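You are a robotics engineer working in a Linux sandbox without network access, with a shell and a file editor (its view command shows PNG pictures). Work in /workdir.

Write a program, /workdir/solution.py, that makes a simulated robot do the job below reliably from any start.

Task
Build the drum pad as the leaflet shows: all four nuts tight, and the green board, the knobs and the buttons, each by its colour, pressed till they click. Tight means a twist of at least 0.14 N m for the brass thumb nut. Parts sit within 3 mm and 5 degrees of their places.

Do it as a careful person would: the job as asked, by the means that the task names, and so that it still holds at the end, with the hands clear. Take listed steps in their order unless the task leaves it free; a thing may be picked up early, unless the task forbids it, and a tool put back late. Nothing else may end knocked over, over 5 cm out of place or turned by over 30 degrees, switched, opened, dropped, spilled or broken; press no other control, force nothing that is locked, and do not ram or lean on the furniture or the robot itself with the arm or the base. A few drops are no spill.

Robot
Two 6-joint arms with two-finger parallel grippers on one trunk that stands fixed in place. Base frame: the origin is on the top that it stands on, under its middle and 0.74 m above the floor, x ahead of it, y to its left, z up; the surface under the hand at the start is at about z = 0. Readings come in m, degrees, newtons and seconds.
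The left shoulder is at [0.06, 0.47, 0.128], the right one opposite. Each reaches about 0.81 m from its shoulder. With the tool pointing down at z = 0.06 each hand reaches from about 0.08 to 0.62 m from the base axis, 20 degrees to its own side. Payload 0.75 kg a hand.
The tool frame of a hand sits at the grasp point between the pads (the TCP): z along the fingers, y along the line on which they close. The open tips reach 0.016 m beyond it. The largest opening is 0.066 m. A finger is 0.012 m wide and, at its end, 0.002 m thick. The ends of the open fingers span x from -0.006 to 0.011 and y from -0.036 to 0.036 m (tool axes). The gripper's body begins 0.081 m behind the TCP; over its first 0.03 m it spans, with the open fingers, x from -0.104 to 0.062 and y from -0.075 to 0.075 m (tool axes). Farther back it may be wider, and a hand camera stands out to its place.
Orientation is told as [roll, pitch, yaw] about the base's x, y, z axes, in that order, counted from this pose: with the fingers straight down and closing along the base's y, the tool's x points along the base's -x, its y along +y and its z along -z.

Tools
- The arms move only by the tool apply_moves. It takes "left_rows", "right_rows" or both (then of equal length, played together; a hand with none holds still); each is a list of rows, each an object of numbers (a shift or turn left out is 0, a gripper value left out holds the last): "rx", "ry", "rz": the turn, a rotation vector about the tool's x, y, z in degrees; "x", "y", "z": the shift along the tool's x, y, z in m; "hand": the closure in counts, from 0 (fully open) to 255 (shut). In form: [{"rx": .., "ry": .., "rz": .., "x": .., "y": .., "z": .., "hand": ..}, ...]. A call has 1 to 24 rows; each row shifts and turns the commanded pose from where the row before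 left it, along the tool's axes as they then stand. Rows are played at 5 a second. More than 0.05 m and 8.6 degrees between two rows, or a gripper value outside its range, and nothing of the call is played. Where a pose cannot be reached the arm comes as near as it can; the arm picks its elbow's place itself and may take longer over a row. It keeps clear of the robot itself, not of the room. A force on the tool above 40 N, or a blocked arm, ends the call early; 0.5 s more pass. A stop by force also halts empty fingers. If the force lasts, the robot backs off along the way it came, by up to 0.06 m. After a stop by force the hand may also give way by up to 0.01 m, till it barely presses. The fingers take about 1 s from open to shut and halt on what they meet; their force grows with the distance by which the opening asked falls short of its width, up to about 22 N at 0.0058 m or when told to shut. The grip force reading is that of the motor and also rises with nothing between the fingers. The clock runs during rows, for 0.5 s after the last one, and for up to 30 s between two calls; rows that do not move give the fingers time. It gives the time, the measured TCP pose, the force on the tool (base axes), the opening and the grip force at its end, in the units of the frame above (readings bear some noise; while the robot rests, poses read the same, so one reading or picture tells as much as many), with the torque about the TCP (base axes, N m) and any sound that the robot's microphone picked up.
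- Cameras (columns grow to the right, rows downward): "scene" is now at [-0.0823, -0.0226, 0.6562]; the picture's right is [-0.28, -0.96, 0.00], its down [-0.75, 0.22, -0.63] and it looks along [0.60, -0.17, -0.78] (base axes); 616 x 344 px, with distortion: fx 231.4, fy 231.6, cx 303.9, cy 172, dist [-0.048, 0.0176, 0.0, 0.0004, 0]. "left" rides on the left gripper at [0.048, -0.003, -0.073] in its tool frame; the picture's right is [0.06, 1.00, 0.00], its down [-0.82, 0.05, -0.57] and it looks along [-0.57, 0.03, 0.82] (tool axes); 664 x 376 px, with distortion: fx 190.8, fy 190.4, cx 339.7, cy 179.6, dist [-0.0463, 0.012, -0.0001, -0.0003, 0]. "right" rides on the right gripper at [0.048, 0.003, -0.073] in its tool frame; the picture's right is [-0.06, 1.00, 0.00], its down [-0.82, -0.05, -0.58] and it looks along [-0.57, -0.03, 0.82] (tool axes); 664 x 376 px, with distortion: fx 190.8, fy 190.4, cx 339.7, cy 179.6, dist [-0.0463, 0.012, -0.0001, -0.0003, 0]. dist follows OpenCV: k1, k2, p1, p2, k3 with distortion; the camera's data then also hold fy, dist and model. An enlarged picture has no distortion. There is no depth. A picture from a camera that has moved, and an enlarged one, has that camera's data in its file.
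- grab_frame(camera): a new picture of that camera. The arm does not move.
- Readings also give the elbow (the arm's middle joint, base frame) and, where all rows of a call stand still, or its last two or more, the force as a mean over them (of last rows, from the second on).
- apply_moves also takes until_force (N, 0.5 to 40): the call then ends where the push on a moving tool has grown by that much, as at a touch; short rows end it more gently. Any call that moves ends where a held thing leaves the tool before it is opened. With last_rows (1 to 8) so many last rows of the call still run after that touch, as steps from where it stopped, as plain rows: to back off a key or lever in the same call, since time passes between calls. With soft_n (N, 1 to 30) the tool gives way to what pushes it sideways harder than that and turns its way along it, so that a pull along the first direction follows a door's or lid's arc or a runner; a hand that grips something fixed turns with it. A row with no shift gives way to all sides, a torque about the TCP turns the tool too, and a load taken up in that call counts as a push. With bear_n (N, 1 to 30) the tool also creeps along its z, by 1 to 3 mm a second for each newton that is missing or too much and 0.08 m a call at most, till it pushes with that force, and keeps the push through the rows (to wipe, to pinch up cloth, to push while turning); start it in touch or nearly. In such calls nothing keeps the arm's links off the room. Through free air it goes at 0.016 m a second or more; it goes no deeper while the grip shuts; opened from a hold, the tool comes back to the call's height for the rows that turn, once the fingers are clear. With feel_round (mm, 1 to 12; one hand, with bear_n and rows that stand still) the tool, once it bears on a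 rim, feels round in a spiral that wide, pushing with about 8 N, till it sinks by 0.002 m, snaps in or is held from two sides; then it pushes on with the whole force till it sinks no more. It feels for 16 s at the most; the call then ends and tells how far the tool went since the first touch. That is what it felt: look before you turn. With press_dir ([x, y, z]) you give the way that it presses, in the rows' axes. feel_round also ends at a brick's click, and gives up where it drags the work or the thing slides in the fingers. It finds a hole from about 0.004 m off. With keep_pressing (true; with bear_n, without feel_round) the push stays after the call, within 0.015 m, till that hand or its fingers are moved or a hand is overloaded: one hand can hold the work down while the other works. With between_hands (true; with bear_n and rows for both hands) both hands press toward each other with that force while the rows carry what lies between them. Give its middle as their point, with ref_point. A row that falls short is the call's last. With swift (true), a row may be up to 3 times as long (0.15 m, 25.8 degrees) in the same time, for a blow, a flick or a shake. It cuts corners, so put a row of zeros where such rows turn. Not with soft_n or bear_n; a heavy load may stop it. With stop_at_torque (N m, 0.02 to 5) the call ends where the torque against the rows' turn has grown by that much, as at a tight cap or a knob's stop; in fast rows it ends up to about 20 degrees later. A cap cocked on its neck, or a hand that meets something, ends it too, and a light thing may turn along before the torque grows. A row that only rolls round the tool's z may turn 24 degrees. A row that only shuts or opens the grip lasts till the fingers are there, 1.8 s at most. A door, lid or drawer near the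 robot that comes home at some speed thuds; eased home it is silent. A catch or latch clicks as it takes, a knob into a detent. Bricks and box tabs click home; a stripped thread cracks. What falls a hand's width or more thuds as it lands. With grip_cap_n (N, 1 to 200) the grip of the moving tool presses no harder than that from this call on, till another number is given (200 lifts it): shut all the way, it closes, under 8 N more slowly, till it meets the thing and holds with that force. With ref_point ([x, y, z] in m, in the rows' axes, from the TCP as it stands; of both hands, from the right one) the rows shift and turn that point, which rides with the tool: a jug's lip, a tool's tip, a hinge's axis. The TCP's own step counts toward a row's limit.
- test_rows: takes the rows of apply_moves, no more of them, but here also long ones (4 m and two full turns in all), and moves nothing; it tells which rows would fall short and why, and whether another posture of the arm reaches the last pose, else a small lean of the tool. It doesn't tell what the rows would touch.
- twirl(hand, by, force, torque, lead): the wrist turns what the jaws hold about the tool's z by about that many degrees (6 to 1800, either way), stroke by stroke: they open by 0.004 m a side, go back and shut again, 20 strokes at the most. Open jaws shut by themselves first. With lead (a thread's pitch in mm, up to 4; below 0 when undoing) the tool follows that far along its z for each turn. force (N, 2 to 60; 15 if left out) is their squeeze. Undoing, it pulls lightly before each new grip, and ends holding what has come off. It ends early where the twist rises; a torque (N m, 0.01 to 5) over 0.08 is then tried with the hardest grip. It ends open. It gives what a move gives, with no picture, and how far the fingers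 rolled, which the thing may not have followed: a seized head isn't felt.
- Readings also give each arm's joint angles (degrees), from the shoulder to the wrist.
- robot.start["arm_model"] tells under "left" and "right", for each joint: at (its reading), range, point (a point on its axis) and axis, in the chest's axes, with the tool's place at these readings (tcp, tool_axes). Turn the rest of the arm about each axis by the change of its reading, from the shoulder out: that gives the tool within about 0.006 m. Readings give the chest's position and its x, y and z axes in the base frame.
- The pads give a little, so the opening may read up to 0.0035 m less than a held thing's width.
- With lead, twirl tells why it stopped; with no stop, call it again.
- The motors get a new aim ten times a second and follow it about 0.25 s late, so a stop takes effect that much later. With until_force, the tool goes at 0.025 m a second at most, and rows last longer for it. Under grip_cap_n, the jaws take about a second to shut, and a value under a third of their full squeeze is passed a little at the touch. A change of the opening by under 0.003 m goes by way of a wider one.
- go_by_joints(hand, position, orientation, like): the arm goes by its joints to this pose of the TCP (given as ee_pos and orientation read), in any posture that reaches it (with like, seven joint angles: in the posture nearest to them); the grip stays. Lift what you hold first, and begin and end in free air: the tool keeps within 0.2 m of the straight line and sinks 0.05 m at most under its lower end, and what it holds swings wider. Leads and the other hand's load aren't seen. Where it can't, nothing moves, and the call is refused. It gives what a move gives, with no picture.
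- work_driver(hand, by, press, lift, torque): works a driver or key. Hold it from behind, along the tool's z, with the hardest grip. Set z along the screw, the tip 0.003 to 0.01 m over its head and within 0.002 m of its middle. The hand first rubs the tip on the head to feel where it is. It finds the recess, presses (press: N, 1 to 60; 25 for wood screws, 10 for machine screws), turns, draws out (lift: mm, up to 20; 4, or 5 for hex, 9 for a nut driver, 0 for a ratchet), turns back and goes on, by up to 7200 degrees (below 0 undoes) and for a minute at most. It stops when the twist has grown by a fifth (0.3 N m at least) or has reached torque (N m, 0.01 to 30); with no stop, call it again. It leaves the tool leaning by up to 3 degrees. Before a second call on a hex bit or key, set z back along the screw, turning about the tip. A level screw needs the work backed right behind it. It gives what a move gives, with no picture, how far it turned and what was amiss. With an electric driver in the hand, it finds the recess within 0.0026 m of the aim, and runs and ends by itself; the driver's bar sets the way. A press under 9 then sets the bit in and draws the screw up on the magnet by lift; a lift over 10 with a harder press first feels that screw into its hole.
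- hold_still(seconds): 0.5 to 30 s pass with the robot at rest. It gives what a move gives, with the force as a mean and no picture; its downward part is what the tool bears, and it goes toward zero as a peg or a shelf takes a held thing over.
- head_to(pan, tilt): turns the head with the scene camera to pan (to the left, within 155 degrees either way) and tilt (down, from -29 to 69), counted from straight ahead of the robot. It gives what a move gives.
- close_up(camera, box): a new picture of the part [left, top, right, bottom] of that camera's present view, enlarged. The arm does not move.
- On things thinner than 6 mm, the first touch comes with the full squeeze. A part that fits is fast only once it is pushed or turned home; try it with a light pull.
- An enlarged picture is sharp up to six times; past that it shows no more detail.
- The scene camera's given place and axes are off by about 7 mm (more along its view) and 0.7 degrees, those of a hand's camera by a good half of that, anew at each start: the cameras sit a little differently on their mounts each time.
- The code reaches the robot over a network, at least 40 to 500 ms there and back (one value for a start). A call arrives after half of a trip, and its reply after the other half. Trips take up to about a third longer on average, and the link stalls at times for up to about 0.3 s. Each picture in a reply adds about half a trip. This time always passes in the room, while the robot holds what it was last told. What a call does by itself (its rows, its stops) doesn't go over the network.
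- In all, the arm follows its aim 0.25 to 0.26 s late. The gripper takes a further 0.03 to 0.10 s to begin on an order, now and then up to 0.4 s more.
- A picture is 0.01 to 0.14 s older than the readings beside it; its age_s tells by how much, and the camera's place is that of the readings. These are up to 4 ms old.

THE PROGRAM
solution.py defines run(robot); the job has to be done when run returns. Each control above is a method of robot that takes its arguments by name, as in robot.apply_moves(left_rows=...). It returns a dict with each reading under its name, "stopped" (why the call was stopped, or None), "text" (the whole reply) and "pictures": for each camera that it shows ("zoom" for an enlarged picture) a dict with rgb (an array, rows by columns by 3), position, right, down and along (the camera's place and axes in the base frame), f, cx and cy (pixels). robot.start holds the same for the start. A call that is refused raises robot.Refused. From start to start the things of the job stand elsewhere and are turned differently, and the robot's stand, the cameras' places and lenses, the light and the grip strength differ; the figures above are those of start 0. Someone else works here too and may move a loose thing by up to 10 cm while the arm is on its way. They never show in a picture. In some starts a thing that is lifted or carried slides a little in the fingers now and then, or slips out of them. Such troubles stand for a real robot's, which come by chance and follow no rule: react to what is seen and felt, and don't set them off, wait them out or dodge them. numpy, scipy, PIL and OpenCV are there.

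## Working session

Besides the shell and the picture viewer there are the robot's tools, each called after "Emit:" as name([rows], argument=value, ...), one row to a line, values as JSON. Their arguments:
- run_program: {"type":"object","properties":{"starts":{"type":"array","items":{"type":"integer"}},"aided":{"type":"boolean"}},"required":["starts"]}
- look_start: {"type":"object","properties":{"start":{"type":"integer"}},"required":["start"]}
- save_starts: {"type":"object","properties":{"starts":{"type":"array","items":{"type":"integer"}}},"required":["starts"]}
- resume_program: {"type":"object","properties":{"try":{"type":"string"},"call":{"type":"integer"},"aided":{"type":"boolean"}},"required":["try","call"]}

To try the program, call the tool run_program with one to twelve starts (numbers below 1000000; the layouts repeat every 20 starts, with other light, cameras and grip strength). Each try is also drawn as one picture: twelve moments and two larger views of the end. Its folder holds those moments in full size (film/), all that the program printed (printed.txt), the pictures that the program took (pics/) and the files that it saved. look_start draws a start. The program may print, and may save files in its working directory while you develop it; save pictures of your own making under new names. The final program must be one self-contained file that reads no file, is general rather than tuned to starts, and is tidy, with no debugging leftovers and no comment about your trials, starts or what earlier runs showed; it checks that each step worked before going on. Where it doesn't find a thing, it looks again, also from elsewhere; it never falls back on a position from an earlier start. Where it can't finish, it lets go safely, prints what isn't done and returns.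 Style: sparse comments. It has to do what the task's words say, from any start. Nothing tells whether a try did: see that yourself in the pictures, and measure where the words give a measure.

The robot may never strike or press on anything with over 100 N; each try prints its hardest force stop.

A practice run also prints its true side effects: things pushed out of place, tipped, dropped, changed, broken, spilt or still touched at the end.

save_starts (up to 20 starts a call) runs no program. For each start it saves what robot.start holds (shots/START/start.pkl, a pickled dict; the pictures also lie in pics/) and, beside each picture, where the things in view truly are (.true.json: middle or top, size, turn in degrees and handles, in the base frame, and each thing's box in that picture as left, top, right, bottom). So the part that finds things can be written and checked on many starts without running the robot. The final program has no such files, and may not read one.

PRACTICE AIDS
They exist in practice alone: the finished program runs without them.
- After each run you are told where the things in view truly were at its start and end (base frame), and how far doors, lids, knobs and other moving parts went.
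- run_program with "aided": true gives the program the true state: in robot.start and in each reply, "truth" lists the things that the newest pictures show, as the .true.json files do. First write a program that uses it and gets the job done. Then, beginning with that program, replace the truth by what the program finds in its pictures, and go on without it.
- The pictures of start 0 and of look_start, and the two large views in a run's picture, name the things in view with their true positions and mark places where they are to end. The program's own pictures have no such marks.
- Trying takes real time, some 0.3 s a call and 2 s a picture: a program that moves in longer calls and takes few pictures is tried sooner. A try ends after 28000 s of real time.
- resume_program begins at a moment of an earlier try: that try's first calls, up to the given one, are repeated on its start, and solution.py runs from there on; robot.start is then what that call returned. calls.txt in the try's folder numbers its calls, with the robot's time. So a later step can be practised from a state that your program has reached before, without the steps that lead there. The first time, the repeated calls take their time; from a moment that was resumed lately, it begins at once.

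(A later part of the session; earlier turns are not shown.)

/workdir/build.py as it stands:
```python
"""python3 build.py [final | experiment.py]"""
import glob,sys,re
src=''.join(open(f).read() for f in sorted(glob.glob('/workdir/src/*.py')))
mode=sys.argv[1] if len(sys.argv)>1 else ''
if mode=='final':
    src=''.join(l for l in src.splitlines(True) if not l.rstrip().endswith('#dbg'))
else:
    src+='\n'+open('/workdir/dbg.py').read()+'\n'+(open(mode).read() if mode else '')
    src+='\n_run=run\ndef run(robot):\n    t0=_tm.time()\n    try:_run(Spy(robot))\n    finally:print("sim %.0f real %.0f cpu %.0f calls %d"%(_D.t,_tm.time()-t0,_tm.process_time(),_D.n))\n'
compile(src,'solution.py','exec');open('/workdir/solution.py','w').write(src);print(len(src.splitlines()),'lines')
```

```bash
cd /workdir && cat src/k_job.py
```

```text
# ---------------------------------------------------------------- the job

class Seat:
    """Where a part belongs, in mm. It meets its guides at entry above there, is lowered to drop, and counts
    as in them when it is lower than within. A part that snaps in is pressed on its top.
    """

    def __init__(self, kind, label, x, y, z, entry, drop, within, top=0, in_lid=False):
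        self.kind, self.label, self.place, self.snaps, self.in_lid = kind, label, place(x, y, z), top > 0, in_lid
        self.entry, self.drop, self.within, self.top = entry * MM, drop * MM, within * MM, top * MM

    def pose(self, bench):
        return (shifted(bench.lid, -EZ * bench.lid[2, 3]) if self.in_lid else bench.case) @ self.place


def side_name(y):
    return "left" if y > 0 else "right" if y < 0 else "middle"


BUTTON_KINDS = [YELLOW_BUTTON, GREEN_BUTTON, YELLOW_BUTTON, RED_BUTTON, BLUE_BUTTON, RED_BUTTON]
SEATS = [Seat(BOARD, "green board", 36, 0, 27.4, 10, 3, 7.5, top=14.2),
         Seat(SPEAKER, "loudspeaker", -29.85, 40, 20.6, 6, -1.5, 3),
         Seat(BATTERY, "battery", -29.85, -37.9, 20.6, 7, -1.5, 3.5),
         Seat(PLATE, "top plate", 0, 0, LID_LEVEL, 16, -2, 2),
         *(Seat(NUT, "%s %s nut" % ("back" if x > 0 else "front", side_name(y)), x, y, 62.5, 3.8, -2.5, 1.7) for x, y in STUDS[::-1]),
         *(Seat(kind, "%s %s" % (side_name(y), kind.name), x, y, 41.5, 16, 4, 10, top=28, in_lid=True)
           for kind, (x, y) in zip(BUTTON_KINDS, BUTTON_HOLES)),
         *(Seat(KNOB, side_name(y) + " knob", x, y, 60, 11, 3, 7.5, top=17) for x, y in SHAFTS)]
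BOARD_SEAT = SEATS[0]
PECKS = [np.zeros(3)] * 2 + [heading(a * DEG) * r * MM for r, a in ((1.2, 0), (1.2, 180), (1.2, 90), (1.2, 270), (2.2, 45), (2.2, 225))]


class Job:
    """filled tells which part is in which seat; clicked holds the seats whose parts were heard to snap in."""

    def __init__(self, robot):
        self.bench = Bench([Linkage(robot.start, side).shoulder for side in ("left", "right")])
        self.arms = [Arm(robot, side, self.bench) for side in ("left", "right")]
        self.head = Head(robot, self.bench)
        self.filled, self.clicked, self.done = {}, set(), []

    def use(self, arm):
        for other in self.arms:
            if other is not arm:
                other.park()
        return arm

    def nearest_arm(self, point):
        return min(self.arms, key=lambda arm: norm(arm.shoulder - point))

    # Finding the parts.

    def prepare(self):
        if self.head.whole is None:
            self.use(None)
            self.head.find_kit()
            self.take_stock()
        for arm in self.arms:
            if not arm.calibrated:
                self.use(arm).calibrate()

    def record(self, pics, kinds, centre, radius, least=LIKELY, patience=5, but=()):
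        """Records the loose parts in some pictures."""
        seen = search(pics, kinds, centre * [1, 1, 0] + 0.02 * EZ, radius, self.bench, patience)
        seen = [part for part in seen if part.merit > least and not any(map(part.overlaps, but))]
        say("note", *["%s %.2f %s %d," % (p.kind.name, p.merit, (p.middle / MM).round(), p.tilt / DEG) for p in seen if not any(p.kind is o.kind and p.overlaps(o) for o in self.bench.parts)])  #dbg
        self.bench.take_in(seen + list(but))

    def wanted(self):
        return [kind for kind in KINDS if any(seat.kind is kind and seat not in self.filled for seat in SEATS)]

    def take_stock(self):
        self.use(None)
        self.head.find_case()
        pics, centre = self.head.tiles(), apply(self.bench.base, (0.31, -0.03, 0.02))
        self.bench.clutter = TopView(pics, centre, 0.55).clutter(self.bench)
        self.record(pics, self.wanted(), centre, 0.52)

    def choose(self, seat):
        """A loose part for a seat. If none is known, the head and then the hands look for one."""
        kind, bench = seat.kind, self.bench
        if not bench.loose(kind):
            self.take_stock()
        for x, y in ((0.11, -0.08), (0, -0.03), (0.1, -0.3), (-0.08, -0.36), (-0.22, -0.14), (0.11, 0.1), (-0.03, 0.3), (-0.22, 0.14)):
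            spot = np.array([x, y, 0.02])
            arm = self.nearest_arm(spot)
            if not bench.loose(kind) and self.use(arm).view(spot, 0.1, -15):
                self.record([arm.look()], [kind], spot, 0.22)
        if not bench.loose(kind):
            bench.blanks.clear()
            raise Trouble("no %s was found" % kind.name)
        shoulder = self.nearest_arm(seat.place[:3, 3]).shoulder
        in_the_way = [part for part in bench.loose(kind) if bench.level(part.middle) > 0.015]
        return min(in_the_way or bench.loose(kind), key=lambda part: norm(part.middle - shoulder) + part.failures)

    def examine(self, arm, part):
        """Takes a close look at a part and at what lies round it. Tells whether it is there."""
        bench, kind = self.bench, part.kind
        whole = arm.look()
        pic = arm.zoom(part.middle, kind.radius + 0.018)
        seen = locate(pic, kind, part.middle, 0.016, bench, part)
        there = seen.merit > (0.48 if kind.folds else LIKELY)
        if there:
            part.pose, part.examined = rested(pic, seen, bench).pose, True
            self.record([whole], [k for k in self.wanted() if k is not PLATE], part.middle, 0.075, CERTAIN, 0, [part])
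        else:
            bench.forget(part)
            bench.blanks.append(part)
            self.record([whole], [kind], part.middle, 0.16, 0.48)
        say("examine", kind.name, seen.merit, part.middle / MM, part.tilt / DEG, versus(part, pic), whole.sure)  #dbg
        return there

    # Picking up and setting down.

    def approach(self, part, seat):
        """Brings a hand over a part. Returns the grip, or None if the part has gone."""
        grip = best_grip(self.arms, part, seat) if part.examined or part.tilt < 15 * DEG else None
        for attempt in range(4):
            if grip:
                arm = self.use(grip.arm)
                arm.travel(raised(grip.pose, HOVER), min(grip.width + 0.03, WIDEST))
            else:
                arm = self.use(self.nearest_arm(part.middle))
                if attempt or not arm.view(part.middle):
                    break
            if not self.examine(arm, part):
                return None
            grip = best_grip(self.arms, part, seat)
            if grip and grip.arm is arm:
                d = offset(raised(grip.pose, HOVER), arm.pose)
                if norm(d[:3]) < 0.025 and norm(d[3:]) < 12 * DEG:
                    return grip
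        if not part.examined:
            self.bench.forget(part)
            self.bench.blanks.append(part)
        raise Trouble("the %s can't be reached" % part.kind.name)

    def grasp(self, grip, part):
        arm, T = grip.arm, grip.pose
        arm.slide(raised(T, 0.03), raised(T, 0.002), width=grip.opening, rest=2)
        arm.settle(T[:3, 3], within=0.8 * MM, tries=2)
        arm.set_opening(0)
        say("closed", arm.width / MM, offset(arm.pose, T) / U6)  #dbg
        if abs(arm.width + MM - grip.width) > 0.003:
            raise Trouble("the fingers missed the %s" % part.kind.name)
        meant, got = inv(T) @ part.pose, inv(arm.pose) @ part.pose
        part.in_hand, arm.held = nudged(meant, offset(got, meant) * [1, 0, 1, 0, 1, 0]), part
        arm.slide(raised(arm.pose, 0.04))
        self.check_hold(arm)

    def check_hold(self, arm):
        """Measures how the part sits in the fingers. The picture tells its direction better than its distance."""
        part, kind, axes = arm.held, arm.held.kind, arm.pose[:3, :3]
        if arm.width < 0.008:
            raise Trouble("the %s slipped out" % kind.name)
        pic = arm.zoom(part.middle, kind.radius + 0.008)
        poses = [kind.at(rot(axes[:, 1] * a * DEG) @ part.pose[:3, :3], part.middle) for a in (0, -12, 12)]
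        firm = near_pose(pic, kind, poses[:1], spread((2, 0.7, 2), 2 if kind.folds else 0.7, axes), slack=0.008)
        swung = near_pose(pic, kind, poses, spread((2, 0.7, 2), (1.5, 8, 1.5), axes), slack=0.008)
        seen = swung if swung.merit > firm.merit + 0.05 else firm
        say("hold", firm.merit, swung.merit, offset(inv(arm.pose) @ seen.pose, part.in_hand) / U6, apply(inv(arm.pose) @ seen.pose, kind.grips[0][2]) / MM, arm.width / MM, versus(seen, pic))  #dbg
        shift, ray = seen.middle - part.middle, unit(seen.middle - pic.cam[:3, 3])
        if seen.merit < (0.18 if norm(shift) < 1.5 * MM else 0.3):
            raise Trouble("the %s sits badly in the fingers" % kind.name)
        doubt = np.diag([1, 1, 2]) * max(norm(np.cross(shift, ray)), 0.3 * MM) ** 2
        depth_doubt = np.outer(ray, ray) * ((0.4 if kind.folds else 1.5) * MM) ** 2
        part.pose = shifted(seen.pose, doubt @ np.linalg.solve(doubt + depth_doubt, shift) - shift)
        part.in_hand = inv(arm.pose) @ part.pose

    def set_down(self, arm, taker):
        part = arm.held
        T = way_down(arm, part, taker)
        arm.travel(raised(T, 0.035))
        arm.look()
        pose = T @ part.in_hand
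        T = shifted(T, EZ * (MAT_TOP * MM - apply(pose, part.kind.corners)[:, 2].min()))
        arm.slide(raised(T, 0.003), pace=0.008, rest=2)
        arm.creep(apply(arm.pose, PAD) * [1, 1, 0] + EZ * (apply(T, PAD)[2] - 0.5 * MM), PAD, free=False)
        lean = -np.arcsin(T[2, 0])
        R = rot(T[:3, 1] * (lean - falls_to(part.kind, part.in_hand, lean))) @ part.pose[:3, :3]
        arm.let_go(0.014)
        part.pose = part.kind.at(R, part.middle)
        arm.slide(raised(arm.pose, HOVER))

    def fetch(self, seat):
        """Returns an arm that holds a part for the seat, and the tool's pose there."""
        part = None
        for _ in range(10):
            if part not in self.bench.loose():
                part = self.choose(seat)
            part.failures += 1
            grip = self.approach(part, seat)
            if grip:
                self.grasp(grip, part)
                cost, T = way_in(grip.arm, part, part.in_hand, grip.width, seat)
                say("way in", cost, T is not None and grip.arm.solve(T) / DEG)  #dbg
                if cost < DETOUR + 2:
                    return grip.arm, T
                self.set_down(grip.arm, self.nearest_arm(seat.place[:3, 3]))
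        raise Trouble("the %s couldn't be taken the right way up" % seat.kind.name)

    # Fitting a part.

    def aim(self, arm, seat, target, peck):
        """Holds the part just over its guides. Returns the goal for its foot as this arm reckons it."""
        part, over = arm.held, EZ * (seat.entry + 1.5 * MM)
        arm.look()
        self.check_hold(arm)
        arm.slide(shifted(target, over + peck + 0.003 * EZ) @ inv(part.in_hand), pace=0.006, rest=2)
        if seat.kind is PLATE:
            target = part.pose @ inv(self.head.find_plate(part.pose, arm.pose)) @ target
            arm.settle(target[:3, 3] + over + peck + 0.002 * EZ, part.in_hand[:3, 3], 0.6 * MM, 2)
            for _ in range(4):
                yaw = offset(target, part.pose)[5]
                if abs(yaw) > 0.12 * DEG:
                    arm.play([nudged(arm.command, np.r_[0, 0, 0, EZ * (yaw + np.sign(yaw) * 0.08 * DEG)])], rest=2)
        if part.tilt > 5 * DEG:
            raise Trouble("the %s can't be held level" % seat.kind.name)
        arm.settle(target[:3, 3] + over + peck, part.in_hand[:3, 3], 0.4 * MM)
        say("aimed", offset(part.pose, target) / U6, versus(part, arm.zoom(part.middle, part.kind.radius + 0.01)))  #dbg
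        return target[:3, 3] + peck

    def lower(self, arm, seat, goal):
        """Tells whether the held part has gone down into its guides."""
        part = arm.held
        for height in [*np.linspace(seat.entry + MM, seat.drop, 2 + int((seat.entry - seat.drop) / 0.0055))[1:], seat.drop - MM]:
            arm.creep(goal + EZ * height, part.in_hand[:3, 3], free=False)
            say("  at", (part.pose[:3, 3] - goal) / MM, height / MM, arm.force)  #dbg
            above = part.pose[2, 3] - goal[2]
            if height <= seat.drop and above < seat.within:
                return True
            if above > height + 0.0045:
                break
        return False

    def insert(self, arm, T, seat):
        """Lowers the held part into its seat. Where it meets a rim, it is lifted and aimed anew."""
        part = arm.held
        target, hover = shifted(T @ part.in_hand, -EZ * seat.drop), EZ * (seat.entry - seat.drop + 0.015)
        if seat.kind is NUT and part.middle[0] < -0.08 and target[0, 3] > 0:
            arm.travel(shifted(T, hover + [-0.15, 0.02 * np.sign(target[1, 3]), 0]))  # round the open holes
        arm.travel(shifted(T, hover))
        for peck in PECKS:
            if self.lower(arm, seat, self.aim(arm, seat, target, peck)):
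                break
            arm.slide(shifted(arm.pose, EZ * (target[2, 3] + seat.entry + 0.013 - part.pose[2, 3])), pace=0.006)
        else:
            raise Trouble("the %s doesn't go in" % seat.label)
        arm.let_go()
        arm.rise(0.035)
        self.check_seat(arm, part, seat, target)

    def check_seat(self, arm, part, seat, target):
        bench, kind = self.bench, seat.kind
        pic = arm.zoom(part.middle, kind.radius + 0.012)
        tipped = [kind.at(rot(heading(a * DEG) * 0.004 / kind.radius) @ target[:3, :3], apply(target, kind.middle + 0.003 * EZ))
                  for a in (0, 90, 180, 270)]
        cover = [] if kind is PLATE else bench.walls + bench.part_blocks([part]) + battery_bay().at(bench.case).blocks
        level, askew = (near_pose(pic, kind, poses, spread(3, 4), cover) for poses in ([target], tipped))
        seen = askew if askew.merit > level.merit + 0.04 else level
        d = offset(seen.pose, target)
        say("seated", level.merit, askew.merit, d / U6, versus(seen, pic))  #dbg
        self.hear(seat)
        most_tilt = 10 if seat.snaps or kind is NUT else 1.5 if kind is PLATE else 6
        if seat not in self.clicked and (seen.merit < 0.3 or norm(d[:2]) > 0.0035 or d[2] > 0.8 * seat.within + MM or seen.tilt > most_tilt * DEG):
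            part.pose, part.examined = seen.pose if seen.merit > 0.5 else part.pose, False
            raise Trouble("the %s isn't in its place" % seat.label)
        self.filled[seat], part.placed, part.pose = part, True, target
        if kind is PLATE:
            bench.forget(part)
            bench.lid = target
            bench.arrange()
            self.use(None)
            self.head.find_case()

    def hear(self, seat):
        """Books the sounds so far. A knob's shaft passes the push on, so there the board may pop out or snap in."""
        for sound in self.bench.sounds:
            if "snap" in sound and seat.snaps:
                self.clicked.add(BOARD_SEAT if seat.kind is KNOB and seat in self.clicked else seat)
            elif "pop" in sound:
                self.clicked.discard(seat if seat.in_lid else BOARD_SEAT)
        self.bench.sounds.clear()

    def press_home(self, seat, top, on_shaft):
        """Presses with the shut fingertips till a part clicks. A shaft is a lever on the board, so it is
        pressed gently and by the arm on its own side."""
        options = []
        for arm in [self.arms[int(top[1] < 0)]] if on_shaft else self.arms:
            for lean in range(0, 31, 3):
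                tip = np.array([3.5 + min(lean, 5), 0, 16]) * MM
                T = arm.over(top, lean * DEG) @ frame(None, -tip)
                options.append((strain(arm, T, 0.03) + (lean / (10 if on_shaft else 16)) ** 2 + arm.parked, (arm, T, tip)))
        _, choice = cheapest(options, lambda choice: crowding(choice[1], 0, self.bench, self.filled[seat]))
        if choice is None:
            raise Trouble("the %s can't be reached" % seat.label)
        arm, T, tip = choice
        self.use(arm).travel(shifted(T, EZ * 0.028), 0)
        arm.look()
        arm.slide(shifted(T, EZ * 0.007), pace=0.008, rest=2)
        arm.settle(top + EZ * 0.004, tip, 0.7 * MM if on_shaft else MM)
        arm.press(tip, top, *((6, 4 * MM) if on_shaft else (20, 9 * MM)))
        arm.rise(0.03)
        self.hear(seat)
        if seat not in self.clicked:
            raise Trouble("the %s didn't click" % seat.label)

    def screw(self, seat):
        arm = self.use(self.nearest_arm(seat.place[:3, 3]))
        Wrench(arm, self.filled[seat]).tighten()
        self.use(None)
        self.head.find_case()

    def fill(self, seat):
        self.prepare()
        if seat not in self.filled:
            if seat.kind is KNOB and BOARD_SEAT not in self.clicked:
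                self.press_home(BOARD_SEAT, apply(seat.pose(self.bench), EZ * 0.01), True)
            self.insert(*self.fetch(seat), seat)
        checkpoint(self, "placed " + seat.label)  #dbg
        if seat.snaps and seat not in self.clicked:
            self.press_home(seat, apply(seat.pose(self.bench), EZ * seat.top), seat.kind is KNOB)
        if seat.kind is NUT:
            self.screw(seat)

    def recover(self):
        """Empties the hands, takes them away and looks at the whole bench."""
        for arm in self.arms:
            if arm.held and arm.width < 0.008:
                self.bench.forget(arm.held)
                arm.held = None
            if arm.held:
                arm.rise(0.025)
                self.set_down(arm, arm)
            elif not arm.parked:
                arm.let_go()
                arm.rise(0.04)
        if self.head.whole is not None:
            self.take_stock()

    def build(self):
        for seat in SEATS:
            for attempt in range(7):
                if seat not in self.done:
                    checkpoint(self, "%s %d" % (seat.label, attempt))  #dbg
                    try:
                        if attempt:
                            self.recover()
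                        self.fill(seat)
                        self.done.append(seat)
                    except Trouble as trouble:
                        say("TROUBLE", trouble)  #dbg
                        print("%s: %s" % (seat.label, trouble))
                    self.hear(seat)
            if seat not in self.done:
                self.recover()
                break
        self.use(None)

    def left_to_do(self):
        return [seat.label for seat in SEATS if seat not in self.done or seat.snaps and seat not in self.clicked]


def run(robot):
    job = Job(robot)
    job = resumed(job, robot)  #dbg
    try:
        job.build()
    except (Trouble, robot.Refused) as trouble:
        print("Stopped:", trouble)
    left = job.left_to_do()
    print("Not done: " + ", ".join(left) if left else "The drum pad is built.")
```

```bash
cd /workdir && rm -f tmp/until; echo 2200 > tmp/cap; python3 build.py final && grep -n -i -E "dbg|truth|say\(|open\(|note_|checkpoint|U6" solution.py; python3 -m pyflakes solution.py 2>&1 | head; python3 -c "import solution; print('ok')"; df -h /workdir | tail -1; du -sh runs
```

```text
2096 lines
python3.13: No module named pyflakes
ok
/dev/vda        252G   10G   72G  13% /
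8.0G	runs
```

Emit:
run_program(starts=[160,161,162,163,164,165,166,167,168,169,170,171])

```text
start 160: the program ran to its end; ended at 1152 s after 844 calls; force stops 0; side effects: none; picture: runs/028_start160/film.png
truly, at the start (base frame, m): block battery middle [0.54, -0.119, 0.017], turned 85.0 degrees; small loudspeaker middle [0.43, -0.215, 0.017], turned 41.0 degrees; top plate middle [0.39, 0.182, 0.029], turned -90.0 degrees; encoder board middle [0.525, -0.28, 0.038], turned -90.0 degrees; brass thumb nut middle [0.226, 0.07, 0.016], turned -115.0 degrees; brass thumb nut middle [0.213, -0.046, 0.01], turned 124.0 degrees; brass thumb nut middle [0.206, -0.098, 0.007], turned 29.0 degrees; brass thumb nut middle [0.26, -0.151, 0.016], turned -90.0 degrees; yellow arcade button middle [0.28, -0.264, 0.023], turned 2.0 degrees; green arcade button middle [0.329, -0.236, 0.023], turned 130.0 degrees; yellow arcade button middle [0.335, -0.385, 0.023], turned -18.0 degrees; red arcade button middle [0.329, -0.283, 0.023], turned -90.0 degrees; blue arcade button middle [0.261, -0.34, 0.023], turned -135.0 degrees; red arcade button middle [0.143, -0.109, 0.014], turned 98.0 degrees; encoder knob middle [0.375, -0.189, 0.018], turned 14.0 degrees; encoder knob middle [0.392, -0.318, 0.018], turned -20.0 degrees
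truly, at the end (base frame, m): top plate middle [0.389, -0.05, 0.063], turned -90.0 degrees; encoder board middle [0.425, -0.05, 0.049], turned -90.0 degrees; brass thumb nut middle [0.454, 0.034, 0.064], turned -137.0 degrees; brass thumb nut middle [0.324, 0.035, 0.064], turned -30.0 degrees; brass thumb nut middle [0.454, -0.136, 0.064], turned 6.0 degrees; brass thumb nut middle [0.324, -0.135, 0.064], turned -145.0 degrees; yellow arcade button middle [0.384, -0.094, 0.056], turned 3.0 degrees; green arcade button middle [0.384, -0.05, 0.056], turned 114.0 degrees; yellow arcade button middle [0.384, -0.006, 0.056], turned 17.0 degrees; red arcade button middle [0.342, -0.007, 0.056], turned -75.0 degrees; blue arcade button middle [0.342, -0.051, 0.056], turned -125.0 degrees; red arcade button middle [0.342, -0.095, 0.056], turned 68.0 degrees; encoder knob middle [0.425, -0.102, 0.068], turned 19.0 degrees; encoder knob middle [0.425, 0.002, 0.068], turned -11.0 degrees; blue t-shirt middle [0.377, -0.523, 0.034], its own corners (two of the hem, then the upper outer ends) [[0.377, -0.592, 0.002], [0.377, -0.536, 0.001], [0.471, -0.496, 0.001], [0.295, -0.583, 0.005]], the middle of its top edge [0.382, -0.432, 0.002], 21% lying open; purple patch plug middle [0.262, 0.528, 0.014], turned -90.0 degrees
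The drum pad is built.

start 161: the program ran to its end; ended at 1136 s after 813 calls; force stops 0; side effects: none; picture: runs/028_start161/film.png
truly, at the start (base frame, m): block battery middle [0.34, -0.256, 0.017], turned 164.0 degrees; small loudspeaker middle [0.48, -0.089, 0.017], turned 20.0 degrees; top plate middle [0.34, 0.282, 0.029], turned -90.0 degrees; encoder board middle [0.511, -0.22, 0.034], turned -31.0 degrees; brass thumb nut middle [0.221, 0.118, 0.016], turned -63.0 degrees; brass thumb nut middle [0.124, 0.045, 0.007], turned -102.0 degrees; brass thumb nut middle [0.212, 0.022, 0.016], turned -90.0 degrees; brass thumb nut middle [0.143, -0.03, 0.007], turned -25.0 degrees; yellow arcade button middle [0.21, -0.15, 0.023], turned 57.0 degrees; green arcade button middle [0.3, -0.134, 0.023], turned -99.0 degrees; yellow arcade button middle [0.279, -0.251, 0.023], turned -90.0 degrees; red arcade button middle [0.279, -0.183, 0.023], turned -90.0 degrees; blue arcade button middle [0.233, -0.272, 0.023], turned 162.0 degrees; red arcade button middle [0.089, -0.128, 0.014], turned -156.0 degrees; encoder knob middle [0.371, -0.098, 0.018], turned -122.0 degrees; encoder knob middle [0.326, -0.199, 0.018], turned 101.0 degrees
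truly, at the end (base frame, m): top plate middle [0.341, 0.049, 0.063], turned -90.0 degrees; brass thumb nut middle [0.405, 0.135, 0.064], turned -72.0 degrees; brass thumb nut middle [0.275, 0.135, 0.064], turned -114.0 degrees; brass thumb nut middle [0.405, -0.035, 0.064], turned -169.0 degrees; brass thumb nut middle [0.275, -0.035, 0.064], turned -92.0 degrees; yellow arcade button middle [0.336, 0.093, 0.056], turned 43.0 degrees; green arcade button middle [0.336, 0.049, 0.056], turned -130.0 degrees; yellow arcade button middle [0.336, 0.005, 0.056], turned -79.0 degrees; red arcade button middle [0.294, 0.005, 0.056], turned -90.0 degrees; blue arcade button middle [0.294, 0.049, 0.056], turned 163.0 degrees; red arcade button middle [0.294, 0.093, 0.056], turned 175.0 degrees; encoder knob middle [0.376, 0.102, 0.068], turned -89.0 degrees; encoder knob middle [0.376, -0.002, 0.068], turned 111.0 degrees; blue t-shirt middle [0.327, -0.423, 0.034], its own corners (two of the hem, then the upper outer ends) [[0.327, -0.492, 0.002], [0.327, -0.436, 0.001], [0.421, -0.396, 0.001], [0.245, -0.483, 0.005]], the middle of its top edge [0.332, -0.332, 0.002], 21% lying open; blue patch lead middle [0.345, 0.548, 0.012]; red patch lead middle [0.345, 0.508, 0.012]
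The drum pad is built.

start 162: the program ran to its end; ended at 1694 s after 1017 calls; force stops 0; side effects: none; picture: runs/028_start162/film.png
truly, at the start (base frame, m): block battery middle [0.577, -0.211, 0.008], turned -179.0 degrees; small loudspeaker middle [0.407, -0.094, 0.017], turned 53.0 degrees; top plate middle [0.34, 0.282, 0.029], turned -90.0 degrees; encoder board middle [0.475, -0.18, 0.038], turned -90.0 degrees; brass thumb nut middle [0.128, 0.128, 0.007], turned 83.0 degrees; brass thumb nut middle [0.141, 0.048, 0.007], turned -128.0 degrees; brass thumb nut middle [0.226, 0.0, 0.016], turned -5.0 degrees; brass thumb nut middle [0.209, -0.063, 0.016], turned 44.0 degrees; yellow arcade button middle [0.198, -0.222, 0.023], turned 28.0 degrees; green arcade button middle [0.285, -0.084, 0.023], turned 28.0 degrees; yellow arcade button middle [0.279, -0.251, 0.023], turned -90.0 degrees; red arcade button middle [0.279, -0.183, 0.023], turned -90.0 degrees; blue arcade button middle [0.209, -0.285, 0.023], turned -63.0 degrees; red arcade button middle [0.124, -0.16, 0.014], turned 9.0 degrees; encoder knob middle [0.343, -0.125, 0.018], turned -90.0 degrees; encoder knob middle [0.362, -0.212, 0.018], turned 60.0 degrees
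truly, at the end (base frame, m): top plate middle [0.339, 0.05, 0.063], turned -90.0 degrees; brass thumb nut middle [0.404, 0.136, 0.064], turned 110.0 degrees; brass thumb nut middle [0.274, 0.135, 0.064], turned -120.0 degrees; brass thumb nut middle [0.404, -0.034, 0.064], turned -32.0 degrees; brass thumb nut middle [0.274, -0.035, 0.064], turned 34.0 degrees; yellow arcade button middle [0.334, 0.094, 0.056], turned 15.0 degrees; green arcade button middle [0.334, 0.05, 0.056], turned 83.0 degrees; yellow arcade button middle [0.334, 0.006, 0.056], turned -76.0 degrees; red arcade button middle [0.292, 0.007, 0.056], turned -85.0 degrees; blue arcade button middle [0.292, 0.051, 0.056], turned -26.0 degrees; red arcade button middle [0.292, 0.095, 0.056], turned -138.0 degrees; encoder knob middle [0.375, 0.103, 0.068], turned -42.0 degrees; encoder knob middle [0.375, -0.001, 0.068], turned 80.0 degrees; blue patch lead middle [0.345, 0.548, 0.012]; red patch lead middle [0.345, 0.508, 0.012]; orange patch lead middle [0.345, 0.588, 0.012]
middle blue button: the middle blue button doesn't go in
The drum pad is built.

start 163: the program ran to its end; ended at 1261 s after 898 calls; force stops 0; side effects: none; picture: runs/028_start163/film.png
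truly, at the start (base frame, m): block battery middle [0.1, -0.176, 0.008], turned 74.0 degrees; small loudspeaker middle [0.405, -0.318, 0.017], turned -106.0 degrees; top plate middle [0.39, 0.232, 0.029], turned -90.0 degrees; encoder board middle [0.507, -0.217, 0.038], turned 87.0 degrees; brass thumb nut middle [0.169, 0.05, 0.007], turned -84.0 degrees; brass thumb nut middle [0.262, 0.028, 0.016], turned -90.0 degrees; brass thumb nut middle [0.162, 0.007, 0.007], turned -129.0 degrees; brass thumb nut middle [0.188, -0.088, 0.007], turned 63.0 degrees; yellow arcade button middle [0.259, -0.217, 0.023], turned -82.0 degrees; green arcade button middle [0.315, -0.173, 0.023], turned -95.0 degrees; yellow arcade button middle [0.329, -0.301, 0.023], turned -90.0 degrees; red arcade button middle [0.329, -0.233, 0.023], turned -90.0 degrees; blue arcade button middle [0.268, -0.283, 0.023], turned -177.0 degrees; red arcade button middle [0.245, -0.155, 0.023], turned 38.0 degrees; encoder knob middle [0.43, -0.147, 0.018], turned 140.0 degrees; encoder knob middle [0.432, -0.209, 0.018], turned 140.0 degrees
truly, at the end (base frame, m): top plate middle [0.39, -0.001, 0.063], turned -90.0 degrees; brass thumb nut middle [0.454, 0.086, 0.064], turned -95.0 degrees; brass thumb nut middle [0.325, -0.085, 0.064], turned -153.0 degrees; brass thumb nut middle [0.324, 0.085, 0.064], turned -142.0 degrees; brass thumb nut middle [0.455, -0.084, 0.064], turned -153.0 degrees; yellow arcade button middle [0.385, 0.043, 0.056], turned -86.0 degrees; green arcade button middle [0.385, -0.001, 0.056], turned -126.0 degrees; yellow arcade button middle [0.385, -0.045, 0.056], turned -59.0 degrees; red arcade button middle [0.343, -0.045, 0.056], turned -79.0 degrees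; blue arcade button middle [0.343, -0.001, 0.056], turned -166.0 degrees; red arcade button middle [0.343, 0.043, 0.056], turned 40.0 degrees; encoder knob middle [0.425, 0.052, 0.068], turned 157.0 degrees; encoder knob middle [0.426, -0.052, 0.068], turned 153.0 degrees; blue t-shirt middle [0.377, -0.473, 0.034], its own corners (two of the hem, then the upper outer ends) [[0.377, -0.542, 0.002], [0.377, -0.486, 0.001], [0.471, -0.446, 0.001], [0.295, -0.533, 0.005]], the middle of its top edge [0.382, -0.382, 0.002], 21% lying open; orange patch plug middle [0.262, 0.538, 0.014], turned -90.0 degrees; blue patch plug middle [0.262, 0.498, 0.014], turned -90.0 degrees
back right nut: no nut was found
The drum pad is built.

start 164: the program ran to its end; ended at 1243 s after 830 calls; force stops 0; side effects: none; picture: runs/028_start164/film.png
truly, at the start (base frame, m): block battery middle [0.37, -0.238, 0.017], turned 6.0 degrees; small loudspeaker middle [0.164, -0.096, 0.017], turned 28.0 degrees; top plate middle [0.29, 0.182, 0.029], turned -90.0 degrees; encoder board middle [0.425, -0.28, 0.038], turned -90.0 degrees; brass thumb nut middle [0.173, 0.051, 0.016], turned 102.0 degrees; brass thumb nut middle [0.131, -0.016, 0.016], turned -19.0 degrees; brass thumb nut middle [0.069, -0.058, 0.007], turned 42.0 degrees; brass thumb nut middle [0.091, -0.164, 0.007], turned -108.0 degrees; yellow arcade button middle [0.181, -0.264, 0.023], turned 30.0 degrees; green arcade button middle [0.211, -0.191, 0.023], turned -10.0 degrees; yellow arcade button middle [0.229, -0.351, 0.023], turned -90.0 degrees; red arcade button middle [0.229, -0.283, 0.023], turned -90.0 degrees; blue arcade button middle [0.028, -0.312, 0.014], turned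 125.0 degrees; red arcade button middle [0.082, -0.25, 0.014], turned -93.0 degrees; encoder knob middle [0.318, -0.207, 0.018], turned -38.0 degrees; encoder knob middle [0.293, -0.295, 0.018], turned -90.0 degrees
truly, at the end (base frame, m): top plate middle [0.289, -0.05, 0.063], turned -90.0 degrees; brass thumb nut middle [0.355, 0.035, 0.064], turned 101.0 degrees; brass thumb nut middle [0.225, 0.035, 0.064], turned -70.0 degrees; brass thumb nut middle [0.354, -0.135, 0.064], turned -105.0 degrees; brass thumb nut middle [0.224, -0.135, 0.064], turned -175.0 degrees; yellow arcade button middle [0.284, -0.094, 0.056], turned 35.0 degrees; green arcade button middle [0.284, -0.05, 0.056], turned -42.0 degrees; yellow arcade button middle [0.284, -0.006, 0.056], turned -47.0 degrees; red arcade button middle [0.242, -0.094, 0.056], turned -93.0 degrees; blue arcade button middle [0.242, -0.05, 0.056], turned 84.0 degrees; red arcade button middle [0.242, -0.006, 0.056], turned -137.0 degrees; encoder knob middle [0.325, 0.002, 0.068], turned -15.0 degrees; encoder knob middle [0.325, -0.102, 0.068], turned -79.0 degrees; blue t-shirt middle [0.277, -0.523, 0.034], its own corners (two of the hem, then the upper outer ends) [[0.277, -0.592, 0.002], [0.277, -0.536, 0.001], [0.371, -0.496, 0.001], [0.195, -0.583, 0.005]], the middle of its top edge [0.282, -0.432, 0.002], 21% lying open; purple patch lead middle [0.295, 0.528, 0.012]; orange patch lead middle [0.295, 0.488, 0.012]
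The drum pad is built.

start 165: the program ran to its end; ended at 1286 s after 885 calls; force stops 0; side effects: none; picture: runs/028_start165/film.png
truly, at the start (base frame, m): block battery middle [0.523, -0.263, 0.012], turned -89.0 degrees; small loudspeaker middle [0.407, -0.223, 0.017], turned -20.0 degrees; top plate middle [0.34, 0.282, 0.029], turned -90.0 degrees; encoder board middle [0.475, -0.18, 0.038], turned -90.0 degrees; brass thumb nut middle [0.181, 0.139, 0.016], turned 113.0 degrees; brass thumb nut middle [0.195, 0.092, 0.016], turned -163.0 degrees; brass thumb nut middle [0.107, 0.024, 0.007], turned -12.0 degrees; brass thumb nut middle [0.155, -0.116, 0.007], turned -41.0 degrees; yellow arcade button middle [0.175, -0.185, 0.023], turned -4.0 degrees; green arcade button middle [0.279, -0.115, 0.023], turned -90.0 degrees; yellow arcade button middle [0.265, -0.259, 0.023], turned -60.0 degrees; red arcade button middle [0.28, -0.171, 0.023], turned -169.0 degrees; blue arcade button middle [0.116, -0.225, 0.014], turned 83.0 degrees; red arcade button middle [0.215, -0.115, 0.023], turned -90.0 degrees; encoder knob middle [0.343, -0.125, 0.018], turned -90.0 degrees; encoder knob middle [0.34, -0.213, 0.018], turned -26.0 degrees
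truly, at the end (base frame, m): top plate middle [0.34, 0.05, 0.063], turned -90.0 degrees; brass thumb nut middle [0.404, 0.136, 0.064], turned 106.0 degrees; brass thumb nut middle [0.274, 0.135, 0.064], turned 178.0 degrees; brass thumb nut middle [0.405, -0.034, 0.064], turned -18.0 degrees; brass thumb nut middle [0.275, -0.035, 0.064], turned -32.0 degrees; yellow arcade button middle [0.334, 0.094, 0.056], turned -4.0 degrees; green arcade button middle [0.335, 0.05, 0.056], turned -75.0 degrees; yellow arcade button middle [0.335, 0.006, 0.056], turned -47.0 degrees; red arcade button middle [0.293, 0.006, 0.056], turned -172.0 degrees; blue arcade button middle [0.293, 0.05, 0.056], turned -90.0 degrees; red arcade button middle [0.292, 0.094, 0.056], turned -88.0 degrees; encoder knob middle [0.375, 0.103, 0.068], turned -43.0 degrees; encoder knob middle [0.376, -0.001, 0.068], turned -26.0 degrees; blue patch lead middle [0.345, 0.548, 0.012]; red patch lead middle [0.345, 0.508, 0.012]; blue t-shirt middle [0.327, -0.423, 0.034], its own corners (two of the hem, then the upper outer ends) [[0.327, -0.492, 0.002], [0.327, -0.436, 0.001], [0.421, -0.396, 0.001], [0.245, -0.483, 0.005]], the middle of its top edge [0.332, -0.332, 0.002], 21% lying open
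The drum pad is built.

start 166: the program ran to its end; ended at 1590 s after 913 calls; force stops 0; side effects: none; picture: runs/028_start166/film.png
truly, at the start (base frame, m): block battery middle [0.337, -0.262, 0.017], turned -9.0 degrees; small loudspeaker middle [0.414, -0.104, 0.017], turned 171.0 degrees; top plate middle [0.34, 0.282, 0.029], turned -90.0 degrees; encoder board middle [0.475, -0.18, 0.038], turned -90.0 degrees; brass thumb nut middle [0.192, 0.14, 0.016], turned 96.0 degrees; brass thumb nut middle [0.157, 0.091, 0.011], turned -93.0 degrees; brass thumb nut middle [0.101, 0.035, 0.007], turned -19.0 degrees; brass thumb nut middle [0.14, -0.08, 0.007], turned -170.0 degrees; yellow arcade button middle [0.175, -0.202, 0.023], turned -33.0 degrees; green arcade button middle [0.279, -0.115, 0.023], turned -90.0 degrees; yellow arcade button middle [0.279, -0.251, 0.023], turned -90.0 degrees; red arcade button middle [0.296, -0.183, 0.023], turned 68.0 degrees; blue arcade button middle [0.256, -0.373, 0.014], turned -179.0 degrees; red arcade button middle [0.116, -0.165, 0.014], turned -36.0 degrees; encoder knob middle [0.348, -0.144, 0.018], turned 130.0 degrees; encoder knob middle [0.355, -0.188, 0.018], turned 3.0 degrees
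truly, at the end (base frame, m): top plate middle [0.34, 0.049, 0.063], turned -90.0 degrees; brass thumb nut middle [0.405, 0.135, 0.064], turned 87.0 degrees; brass thumb nut middle [0.275, 0.135, 0.064], turned 55.0 degrees; brass thumb nut middle [0.405, -0.035, 0.064], turned -23.0 degrees; brass thumb nut middle [0.275, -0.035, 0.064], turned -176.0 degrees; yellow arcade button middle [0.335, 0.093, 0.056], turned -18.0 degrees; green arcade button middle [0.335, 0.049, 0.056], turned -78.0 degrees; yellow arcade button middle [0.335, 0.005, 0.056], turned -77.0 degrees; red arcade button middle [0.293, 0.005, 0.056], turned 63.0 degrees; blue arcade button middle [0.293, 0.049, 0.056], turned 127.0 degrees; red arcade button middle [0.293, 0.093, 0.056], turned -51.0 degrees; encoder knob middle [0.376, 0.102, 0.068], turned -175.0 degrees; encoder knob middle [0.375, -0.002, 0.068], turned 6.0 degrees; blue patch lead middle [0.345, 0.548, 0.012]; blue t-shirt middle [0.327, -0.424, 0.032], its own corners (two of the hem, then the upper outer ends) [[0.327, -0.493, 0.002], [0.327, -0.436, 0.001], [0.42, -0.395, 0.001], [0.245, -0.483, 0.005]], the middle of its top edge [0.332, -0.331, 0.002], 21% lying open; red patch lead middle [0.345, 0.508, 0.012]
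The drum pad is built.

start 167: the program ran to its end; ended at 1120 s after 807 calls; force stops 0; side effects: none; picture: runs/028_start167/film.png
truly, at the start (base frame, m): block battery middle [0.158, -0.135, 0.014], turned 11.0 degrees; small loudspeaker middle [0.43, -0.288, 0.017], turned 172.0 degrees; top plate middle [0.34, 0.282, 0.029], turned -90.0 degrees; encoder board middle [0.533, -0.23, 0.028], turned 35.0 degrees; brass thumb nut middle [0.213, 0.154, 0.016], turned -172.0 degrees; brass thumb nut middle [0.171, 0.057, 0.016], turned 18.0 degrees; brass thumb nut middle [0.182, 0.017, 0.016], turned -14.0 degrees; brass thumb nut middle [0.212, -0.034, 0.016], turned -90.0 degrees; yellow arcade button middle [0.226, -0.184, 0.023], turned -130.0 degrees; green arcade button middle [0.279, -0.115, 0.023], turned -90.0 degrees; yellow arcade button middle [0.294, -0.263, 0.023], turned -37.0 degrees; red arcade button middle [0.302, -0.168, 0.023], turned 127.0 degrees; blue arcade button middle [0.237, -0.272, 0.023], turned 92.0 degrees; red arcade button middle [0.198, -0.08, 0.023], turned 26.0 degrees; encoder knob middle [0.372, -0.11, 0.018], turned -136.0 degrees; encoder knob middle [0.357, -0.155, 0.018], turned -31.0 degrees
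truly, at the end (base frame, m): top plate middle [0.34, 0.048, 0.063], turned -91.0 degrees; brass thumb nut middle [0.405, 0.134, 0.064], turned -169.0 degrees; brass thumb nut middle [0.275, 0.135, 0.064], turned -7.0 degrees; brass thumb nut middle [0.403, -0.036, 0.064], turned -82.0 degrees; brass thumb nut middle [0.273, -0.035, 0.064], turned -151.0 degrees; yellow arcade button middle [0.336, 0.093, 0.056], turned -144.0 degrees; green arcade button middle [0.335, 0.049, 0.056], turned -81.0 degrees; yellow arcade button middle [0.335, 0.005, 0.056], turned -14.0 degrees; red arcade button middle [0.293, 0.005, 0.056], turned 130.0 degrees; blue arcade button middle [0.293, 0.049, 0.056], turned 92.0 degrees; red arcade button middle [0.294, 0.093, 0.056], turned 20.0 degrees; encoder knob middle [0.375, 0.101, 0.068], turned -139.0 degrees; encoder knob middle [0.375, -0.003, 0.068], turned -18.0 degrees; blue patch lead middle [0.345, 0.548, 0.012]; red patch lead middle [0.345, 0.508, 0.012]; orange patch lead middle [0.345, 0.588, 0.012]
The drum pad is built.

start 168: the program ran to its end; ended at 1475 s after 847 calls; force stops 0; side effects: none; picture: runs/028_start168/film.png
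truly, at the start (base frame, m): block battery middle [0.404, -0.104, 0.017], turned -96.0 degrees; small loudspeaker middle [0.462, -0.038, 0.017], turned -60.0 degrees; top plate middle [0.34, 0.282, 0.029], turned -90.0 degrees; encoder board middle [0.473, -0.211, 0.037], turned 84.0 degrees; brass thumb nut middle [0.128, 0.137, 0.007], turned -17.0 degrees; brass thumb nut middle [0.113, 0.061, 0.007], turned 163.0 degrees; brass thumb nut middle [0.186, 0.014, 0.016], turned -40.0 degrees; brass thumb nut middle [0.206, -0.057, 0.016], turned -162.0 degrees; yellow arcade button middle [0.229, -0.176, 0.023], turned -156.0 degrees; green arcade button middle [0.279, -0.115, 0.023], turned -90.0 degrees; yellow arcade button middle [0.279, -0.251, 0.023], turned -90.0 degrees; red arcade button middle [0.279, -0.183, 0.023], turned -90.0 degrees; blue arcade button middle [0.18, -0.286, 0.023], turned 105.0 degrees; red arcade button middle [0.117, -0.174, 0.014], turned 45.0 degrees; encoder knob middle [0.304, -0.075, 0.018], turned 175.0 degrees; encoder knob middle [0.343, -0.195, 0.018], turned -90.0 degrees
truly, at the end (base frame, m): top plate middle [0.341, 0.049, 0.063], turned -90.0 degrees; brass thumb nut middle [0.405, 0.134, 0.064], turned -20.0 degrees; brass thumb nut middle [0.275, 0.135, 0.064], turned 163.0 degrees; brass thumb nut middle [0.404, -0.036, 0.064], turned -104.0 degrees; brass thumb nut middle [0.274, -0.035, 0.064], turned 142.0 degrees; yellow arcade button middle [0.336, 0.093, 0.056], turned -155.0 degrees; green arcade button middle [0.336, 0.049, 0.056], turned -32.0 degrees; yellow arcade button middle [0.335, 0.005, 0.056], turned -76.0 degrees; red arcade button middle [0.293, 0.005, 0.056], turned -95.0 degrees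; blue arcade button middle [0.294, 0.049, 0.056], turned 107.0 degrees; red arcade button middle [0.294, 0.093, 0.056], turned 35.0 degrees; encoder knob middle [0.376, 0.102, 0.068], turned 159.0 degrees; encoder knob middle [0.375, -0.002, 0.068], turned -75.0 degrees; blue patch lead middle [0.345, 0.548, 0.012]; red patch lead middle [0.345, 0.508, 0.012]; blue t-shirt middle [0.327, -0.423, 0.034], its own corners (two of the hem, then the upper outer ends) [[0.327, -0.492, 0.002], [0.327, -0.436, 0.001], [0.421, -0.396, 0.001], [0.245, -0.483, 0.005]], the middle of its top edge [0.332, -0.332, 0.002], 21% lying open
The drum pad is built.

start 169: the program ran to its end; ended at 1175 s after 840 calls; force stops 0; side effects: none; picture: runs/028_start169/film.png
truly, at the start (base frame, m): block battery middle [0.599, -0.213, 0.008], turned 75.0 degrees; small loudspeaker middle [0.337, -0.271, 0.017], turned 5.0 degrees; top plate middle [0.34, 0.282, 0.029], turned -90.0 degrees; encoder board middle [0.449, -0.184, 0.035], turned 67.0 degrees; brass thumb nut middle [0.155, 0.166, 0.007], turned 97.0 degrees; brass thumb nut middle [0.174, 0.072, 0.016], turned 127.0 degrees; brass thumb nut middle [0.15, -0.001, 0.011], turned -97.0 degrees; brass thumb nut middle [0.144, -0.089, 0.007], turned -118.0 degrees; yellow arcade button middle [0.044, -0.199, 0.014], turned -61.0 degrees; green arcade button middle [0.281, -0.129, 0.023], turned 28.0 degrees; yellow arcade button middle [0.279, -0.251, 0.023], turned -90.0 degrees; red arcade button middle [0.236, -0.215, 0.023], turned 177.0 degrees; blue arcade button middle [0.06, -0.283, 0.014], turned -122.0 degrees; red arcade button middle [0.11, -0.192, 0.014], turned 38.0 degrees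; encoder knob middle [0.351, -0.111, 0.018], turned 36.0 degrees; encoder knob middle [0.324, -0.192, 0.018], turned 35.0 degrees
truly, at the end (base frame, m): top plate middle [0.34, 0.049, 0.063], turned -90.0 degrees; brass thumb nut middle [0.405, 0.134, 0.064], turned 37.0 degrees; brass thumb nut middle [0.275, 0.135, 0.064], turned 111.0 degrees; brass thumb nut middle [0.404, -0.035, 0.064], turned 64.0 degrees; brass thumb nut middle [0.274, -0.035, 0.064], turned -178.0 degrees; yellow arcade button middle [0.335, 0.093, 0.056], turned -91.0 degrees; green arcade button middle [0.335, 0.049, 0.056], turned 53.0 degrees; yellow arcade button middle [0.335, 0.005, 0.056], turned -75.0 degrees; red arcade button middle [0.293, 0.005, 0.056], turned 172.0 degrees; blue arcade button middle [0.293, 0.049, 0.056], turned -151.0 degrees; red arcade button middle [0.293, 0.093, 0.056], turned 19.0 degrees; encoder knob middle [0.375, 0.102, 0.068], turned 10.0 degrees; encoder knob middle [0.376, -0.002, 0.068], turned 45.0 degrees; blue patch lead middle [0.345, 0.548, 0.012]; red patch lead middle [0.345, 0.508, 0.012]; orange patch lead middle [0.345, 0.588, 0.012]
The drum pad is built.

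start 170: the program ran to its end; ended at 1180 s after 817 calls; force stops 0; side effects: none; picture: runs/028_start170/film.png
truly, at the start (base frame, m): block battery middle [0.275, -0.304, 0.017], turned 167.0 degrees; small loudspeaker middle [0.51, -0.116, 0.017], turned 9.0 degrees; top plate middle [0.39, 0.182, 0.029], turned -90.0 degrees; encoder board middle [0.486, -0.252, 0.031], turned 157.0 degrees; brass thumb nut middle [0.187, 0.086, 0.007], turned 96.0 degrees; brass thumb nut middle [0.2, 0.029, 0.007], turned 26.0 degrees; brass thumb nut middle [0.197, -0.064, 0.007], turned 99.0 degrees; brass thumb nut middle [0.225, -0.126, 0.016], turned 153.0 degrees; yellow arcade button middle [0.156, -0.227, 0.014], turned -119.0 degrees; green arcade button middle [0.329, -0.215, 0.023], turned -90.0 degrees; yellow arcade button middle [0.353, -0.35, 0.023], turned 79.0 degrees; red arcade button middle [0.329, -0.283, 0.023], turned -90.0 degrees; blue arcade button middle [0.102, -0.3, 0.014], turned 69.0 degrees; red arcade button middle [0.231, -0.184, 0.023], turned -52.0 degrees; encoder knob middle [0.38, -0.186, 0.018], turned -134.0 degrees; encoder knob middle [0.393, -0.295, 0.018], turned -90.0 degrees
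truly, at the end (base frame, m): top plate middle [0.39, -0.05, 0.063], turned -89.0 degrees; brass thumb nut middle [0.454, 0.035, 0.064], turned 107.0 degrees; brass thumb nut middle [0.324, 0.035, 0.064], turned -29.0 degrees; brass thumb nut middle [0.455, -0.135, 0.064], turned 25.0 degrees; brass thumb nut middle [0.325, -0.135, 0.064], turned 95.0 degrees; yellow arcade button middle [0.385, -0.006, 0.056], turned -138.0 degrees; green arcade button middle [0.385, -0.05, 0.056], turned -105.0 degrees; yellow arcade button middle [0.386, -0.094, 0.056], turned 111.0 degrees; red arcade button middle [0.343, -0.006, 0.056], turned -62.0 degrees; blue arcade button middle [0.343, -0.05, 0.056], turned 39.0 degrees; red arcade button middle [0.344, -0.094, 0.056], turned -57.0 degrees; encoder knob middle [0.426, 0.002, 0.068], turned -121.0 degrees; encoder knob middle [0.426, -0.102, 0.068], turned -49.0 degrees; blue t-shirt middle [0.377, -0.523, 0.034], its own corners (two of the hem, then the upper outer ends) [[0.377, -0.592, 0.002], [0.377, -0.536, 0.001], [0.471, -0.496, 0.001], [0.295, -0.583, 0.005]], the middle of its top edge [0.382, -0.432, 0.002], 21% lying open; purple patch plug middle [0.262, 0.528, 0.014], turned -90.0 degrees; orange patch plug middle [0.262, 0.488, 0.014], turned -90.0 degrees
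The drum pad is built.

start 171: the program ran to its end; ended at 1264 s after 828 calls; force stops 0; side effects: none; picture: runs/028_start171/film.png
truly, at the start (base frame, m): block battery middle [0.383, -0.358, 0.017], turned 37.0 degrees; small loudspeaker middle [0.463, -0.077, 0.017], turned -40.0 degrees; top plate middle [0.34, 0.182, 0.029], turned -90.0 degrees; encoder board middle [0.475, -0.28, 0.038], turned -90.0 degrees; brass thumb nut middle [0.181, 0.019, 0.016], turned 119.0 degrees; brass thumb nut middle [0.083, -0.086, 0.007], turned -27.0 degrees; brass thumb nut middle [0.145, -0.1, 0.007], turned 6.0 degrees; brass thumb nut middle [0.103, -0.18, 0.007], turned 102.0 degrees; yellow arcade button middle [0.055, -0.261, 0.014], turned -82.0 degrees; green arcade button middle [0.267, -0.226, 0.023], turned 26.0 degrees; yellow arcade button middle [0.279, -0.351, 0.023], turned -90.0 degrees; red arcade button middle [0.203, -0.274, 0.023], turned 12.0 degrees; blue arcade button middle [0.185, -0.347, 0.023], turned -103.0 degrees; red arcade button middle [0.181, -0.194, 0.023], turned 178.0 degrees; encoder knob middle [0.334, -0.221, 0.018], turned 42.0 degrees; encoder knob middle [0.361, -0.309, 0.018], turned 83.0 degrees
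truly, at the end (base frame, m): top plate middle [0.34, -0.051, 0.063], turned -90.0 degrees; brass thumb nut middle [0.405, 0.034, 0.064], turned 56.0 degrees; brass thumb nut middle [0.275, 0.035, 0.064], turned -63.0 degrees; brass thumb nut middle [0.404, -0.136, 0.064], turned -76.0 degrees; brass thumb nut middle [0.274, -0.135, 0.064], turned 24.0 degrees; yellow arcade button middle [0.335, -0.007, 0.056], turned -111.0 degrees; green arcade button middle [0.335, -0.051, 0.056], turned 9.0 degrees; yellow arcade button middle [0.335, -0.095, 0.056], turned -62.0 degrees; red arcade button middle [0.293, -0.007, 0.056], turned 14.0 degrees; blue arcade button middle [0.293, -0.051, 0.056], turned -104.0 degrees; red arcade button middle [0.293, -0.095, 0.056], turned 154.0 degrees; encoder knob middle [0.375, 0.002, 0.068], turned 63.0 degrees; encoder knob middle [0.375, -0.102, 0.068], turned 102.0 degrees; blue t-shirt middle [0.327, -0.523, 0.034], its own corners (two of the hem, then the upper outer ends) [[0.327, -0.592, 0.002], [0.327, -0.536, 0.001], [0.421, -0.496, 0.001], [0.245, -0.583, 0.005]], the middle of its top edge [0.332, -0.432, 0.002], 21% lying open; purple patch lead middle [0.345, 0.528, 0.012]; orange patch lead middle [0.345, 0.488, 0.012]
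The drum pad is built.
```

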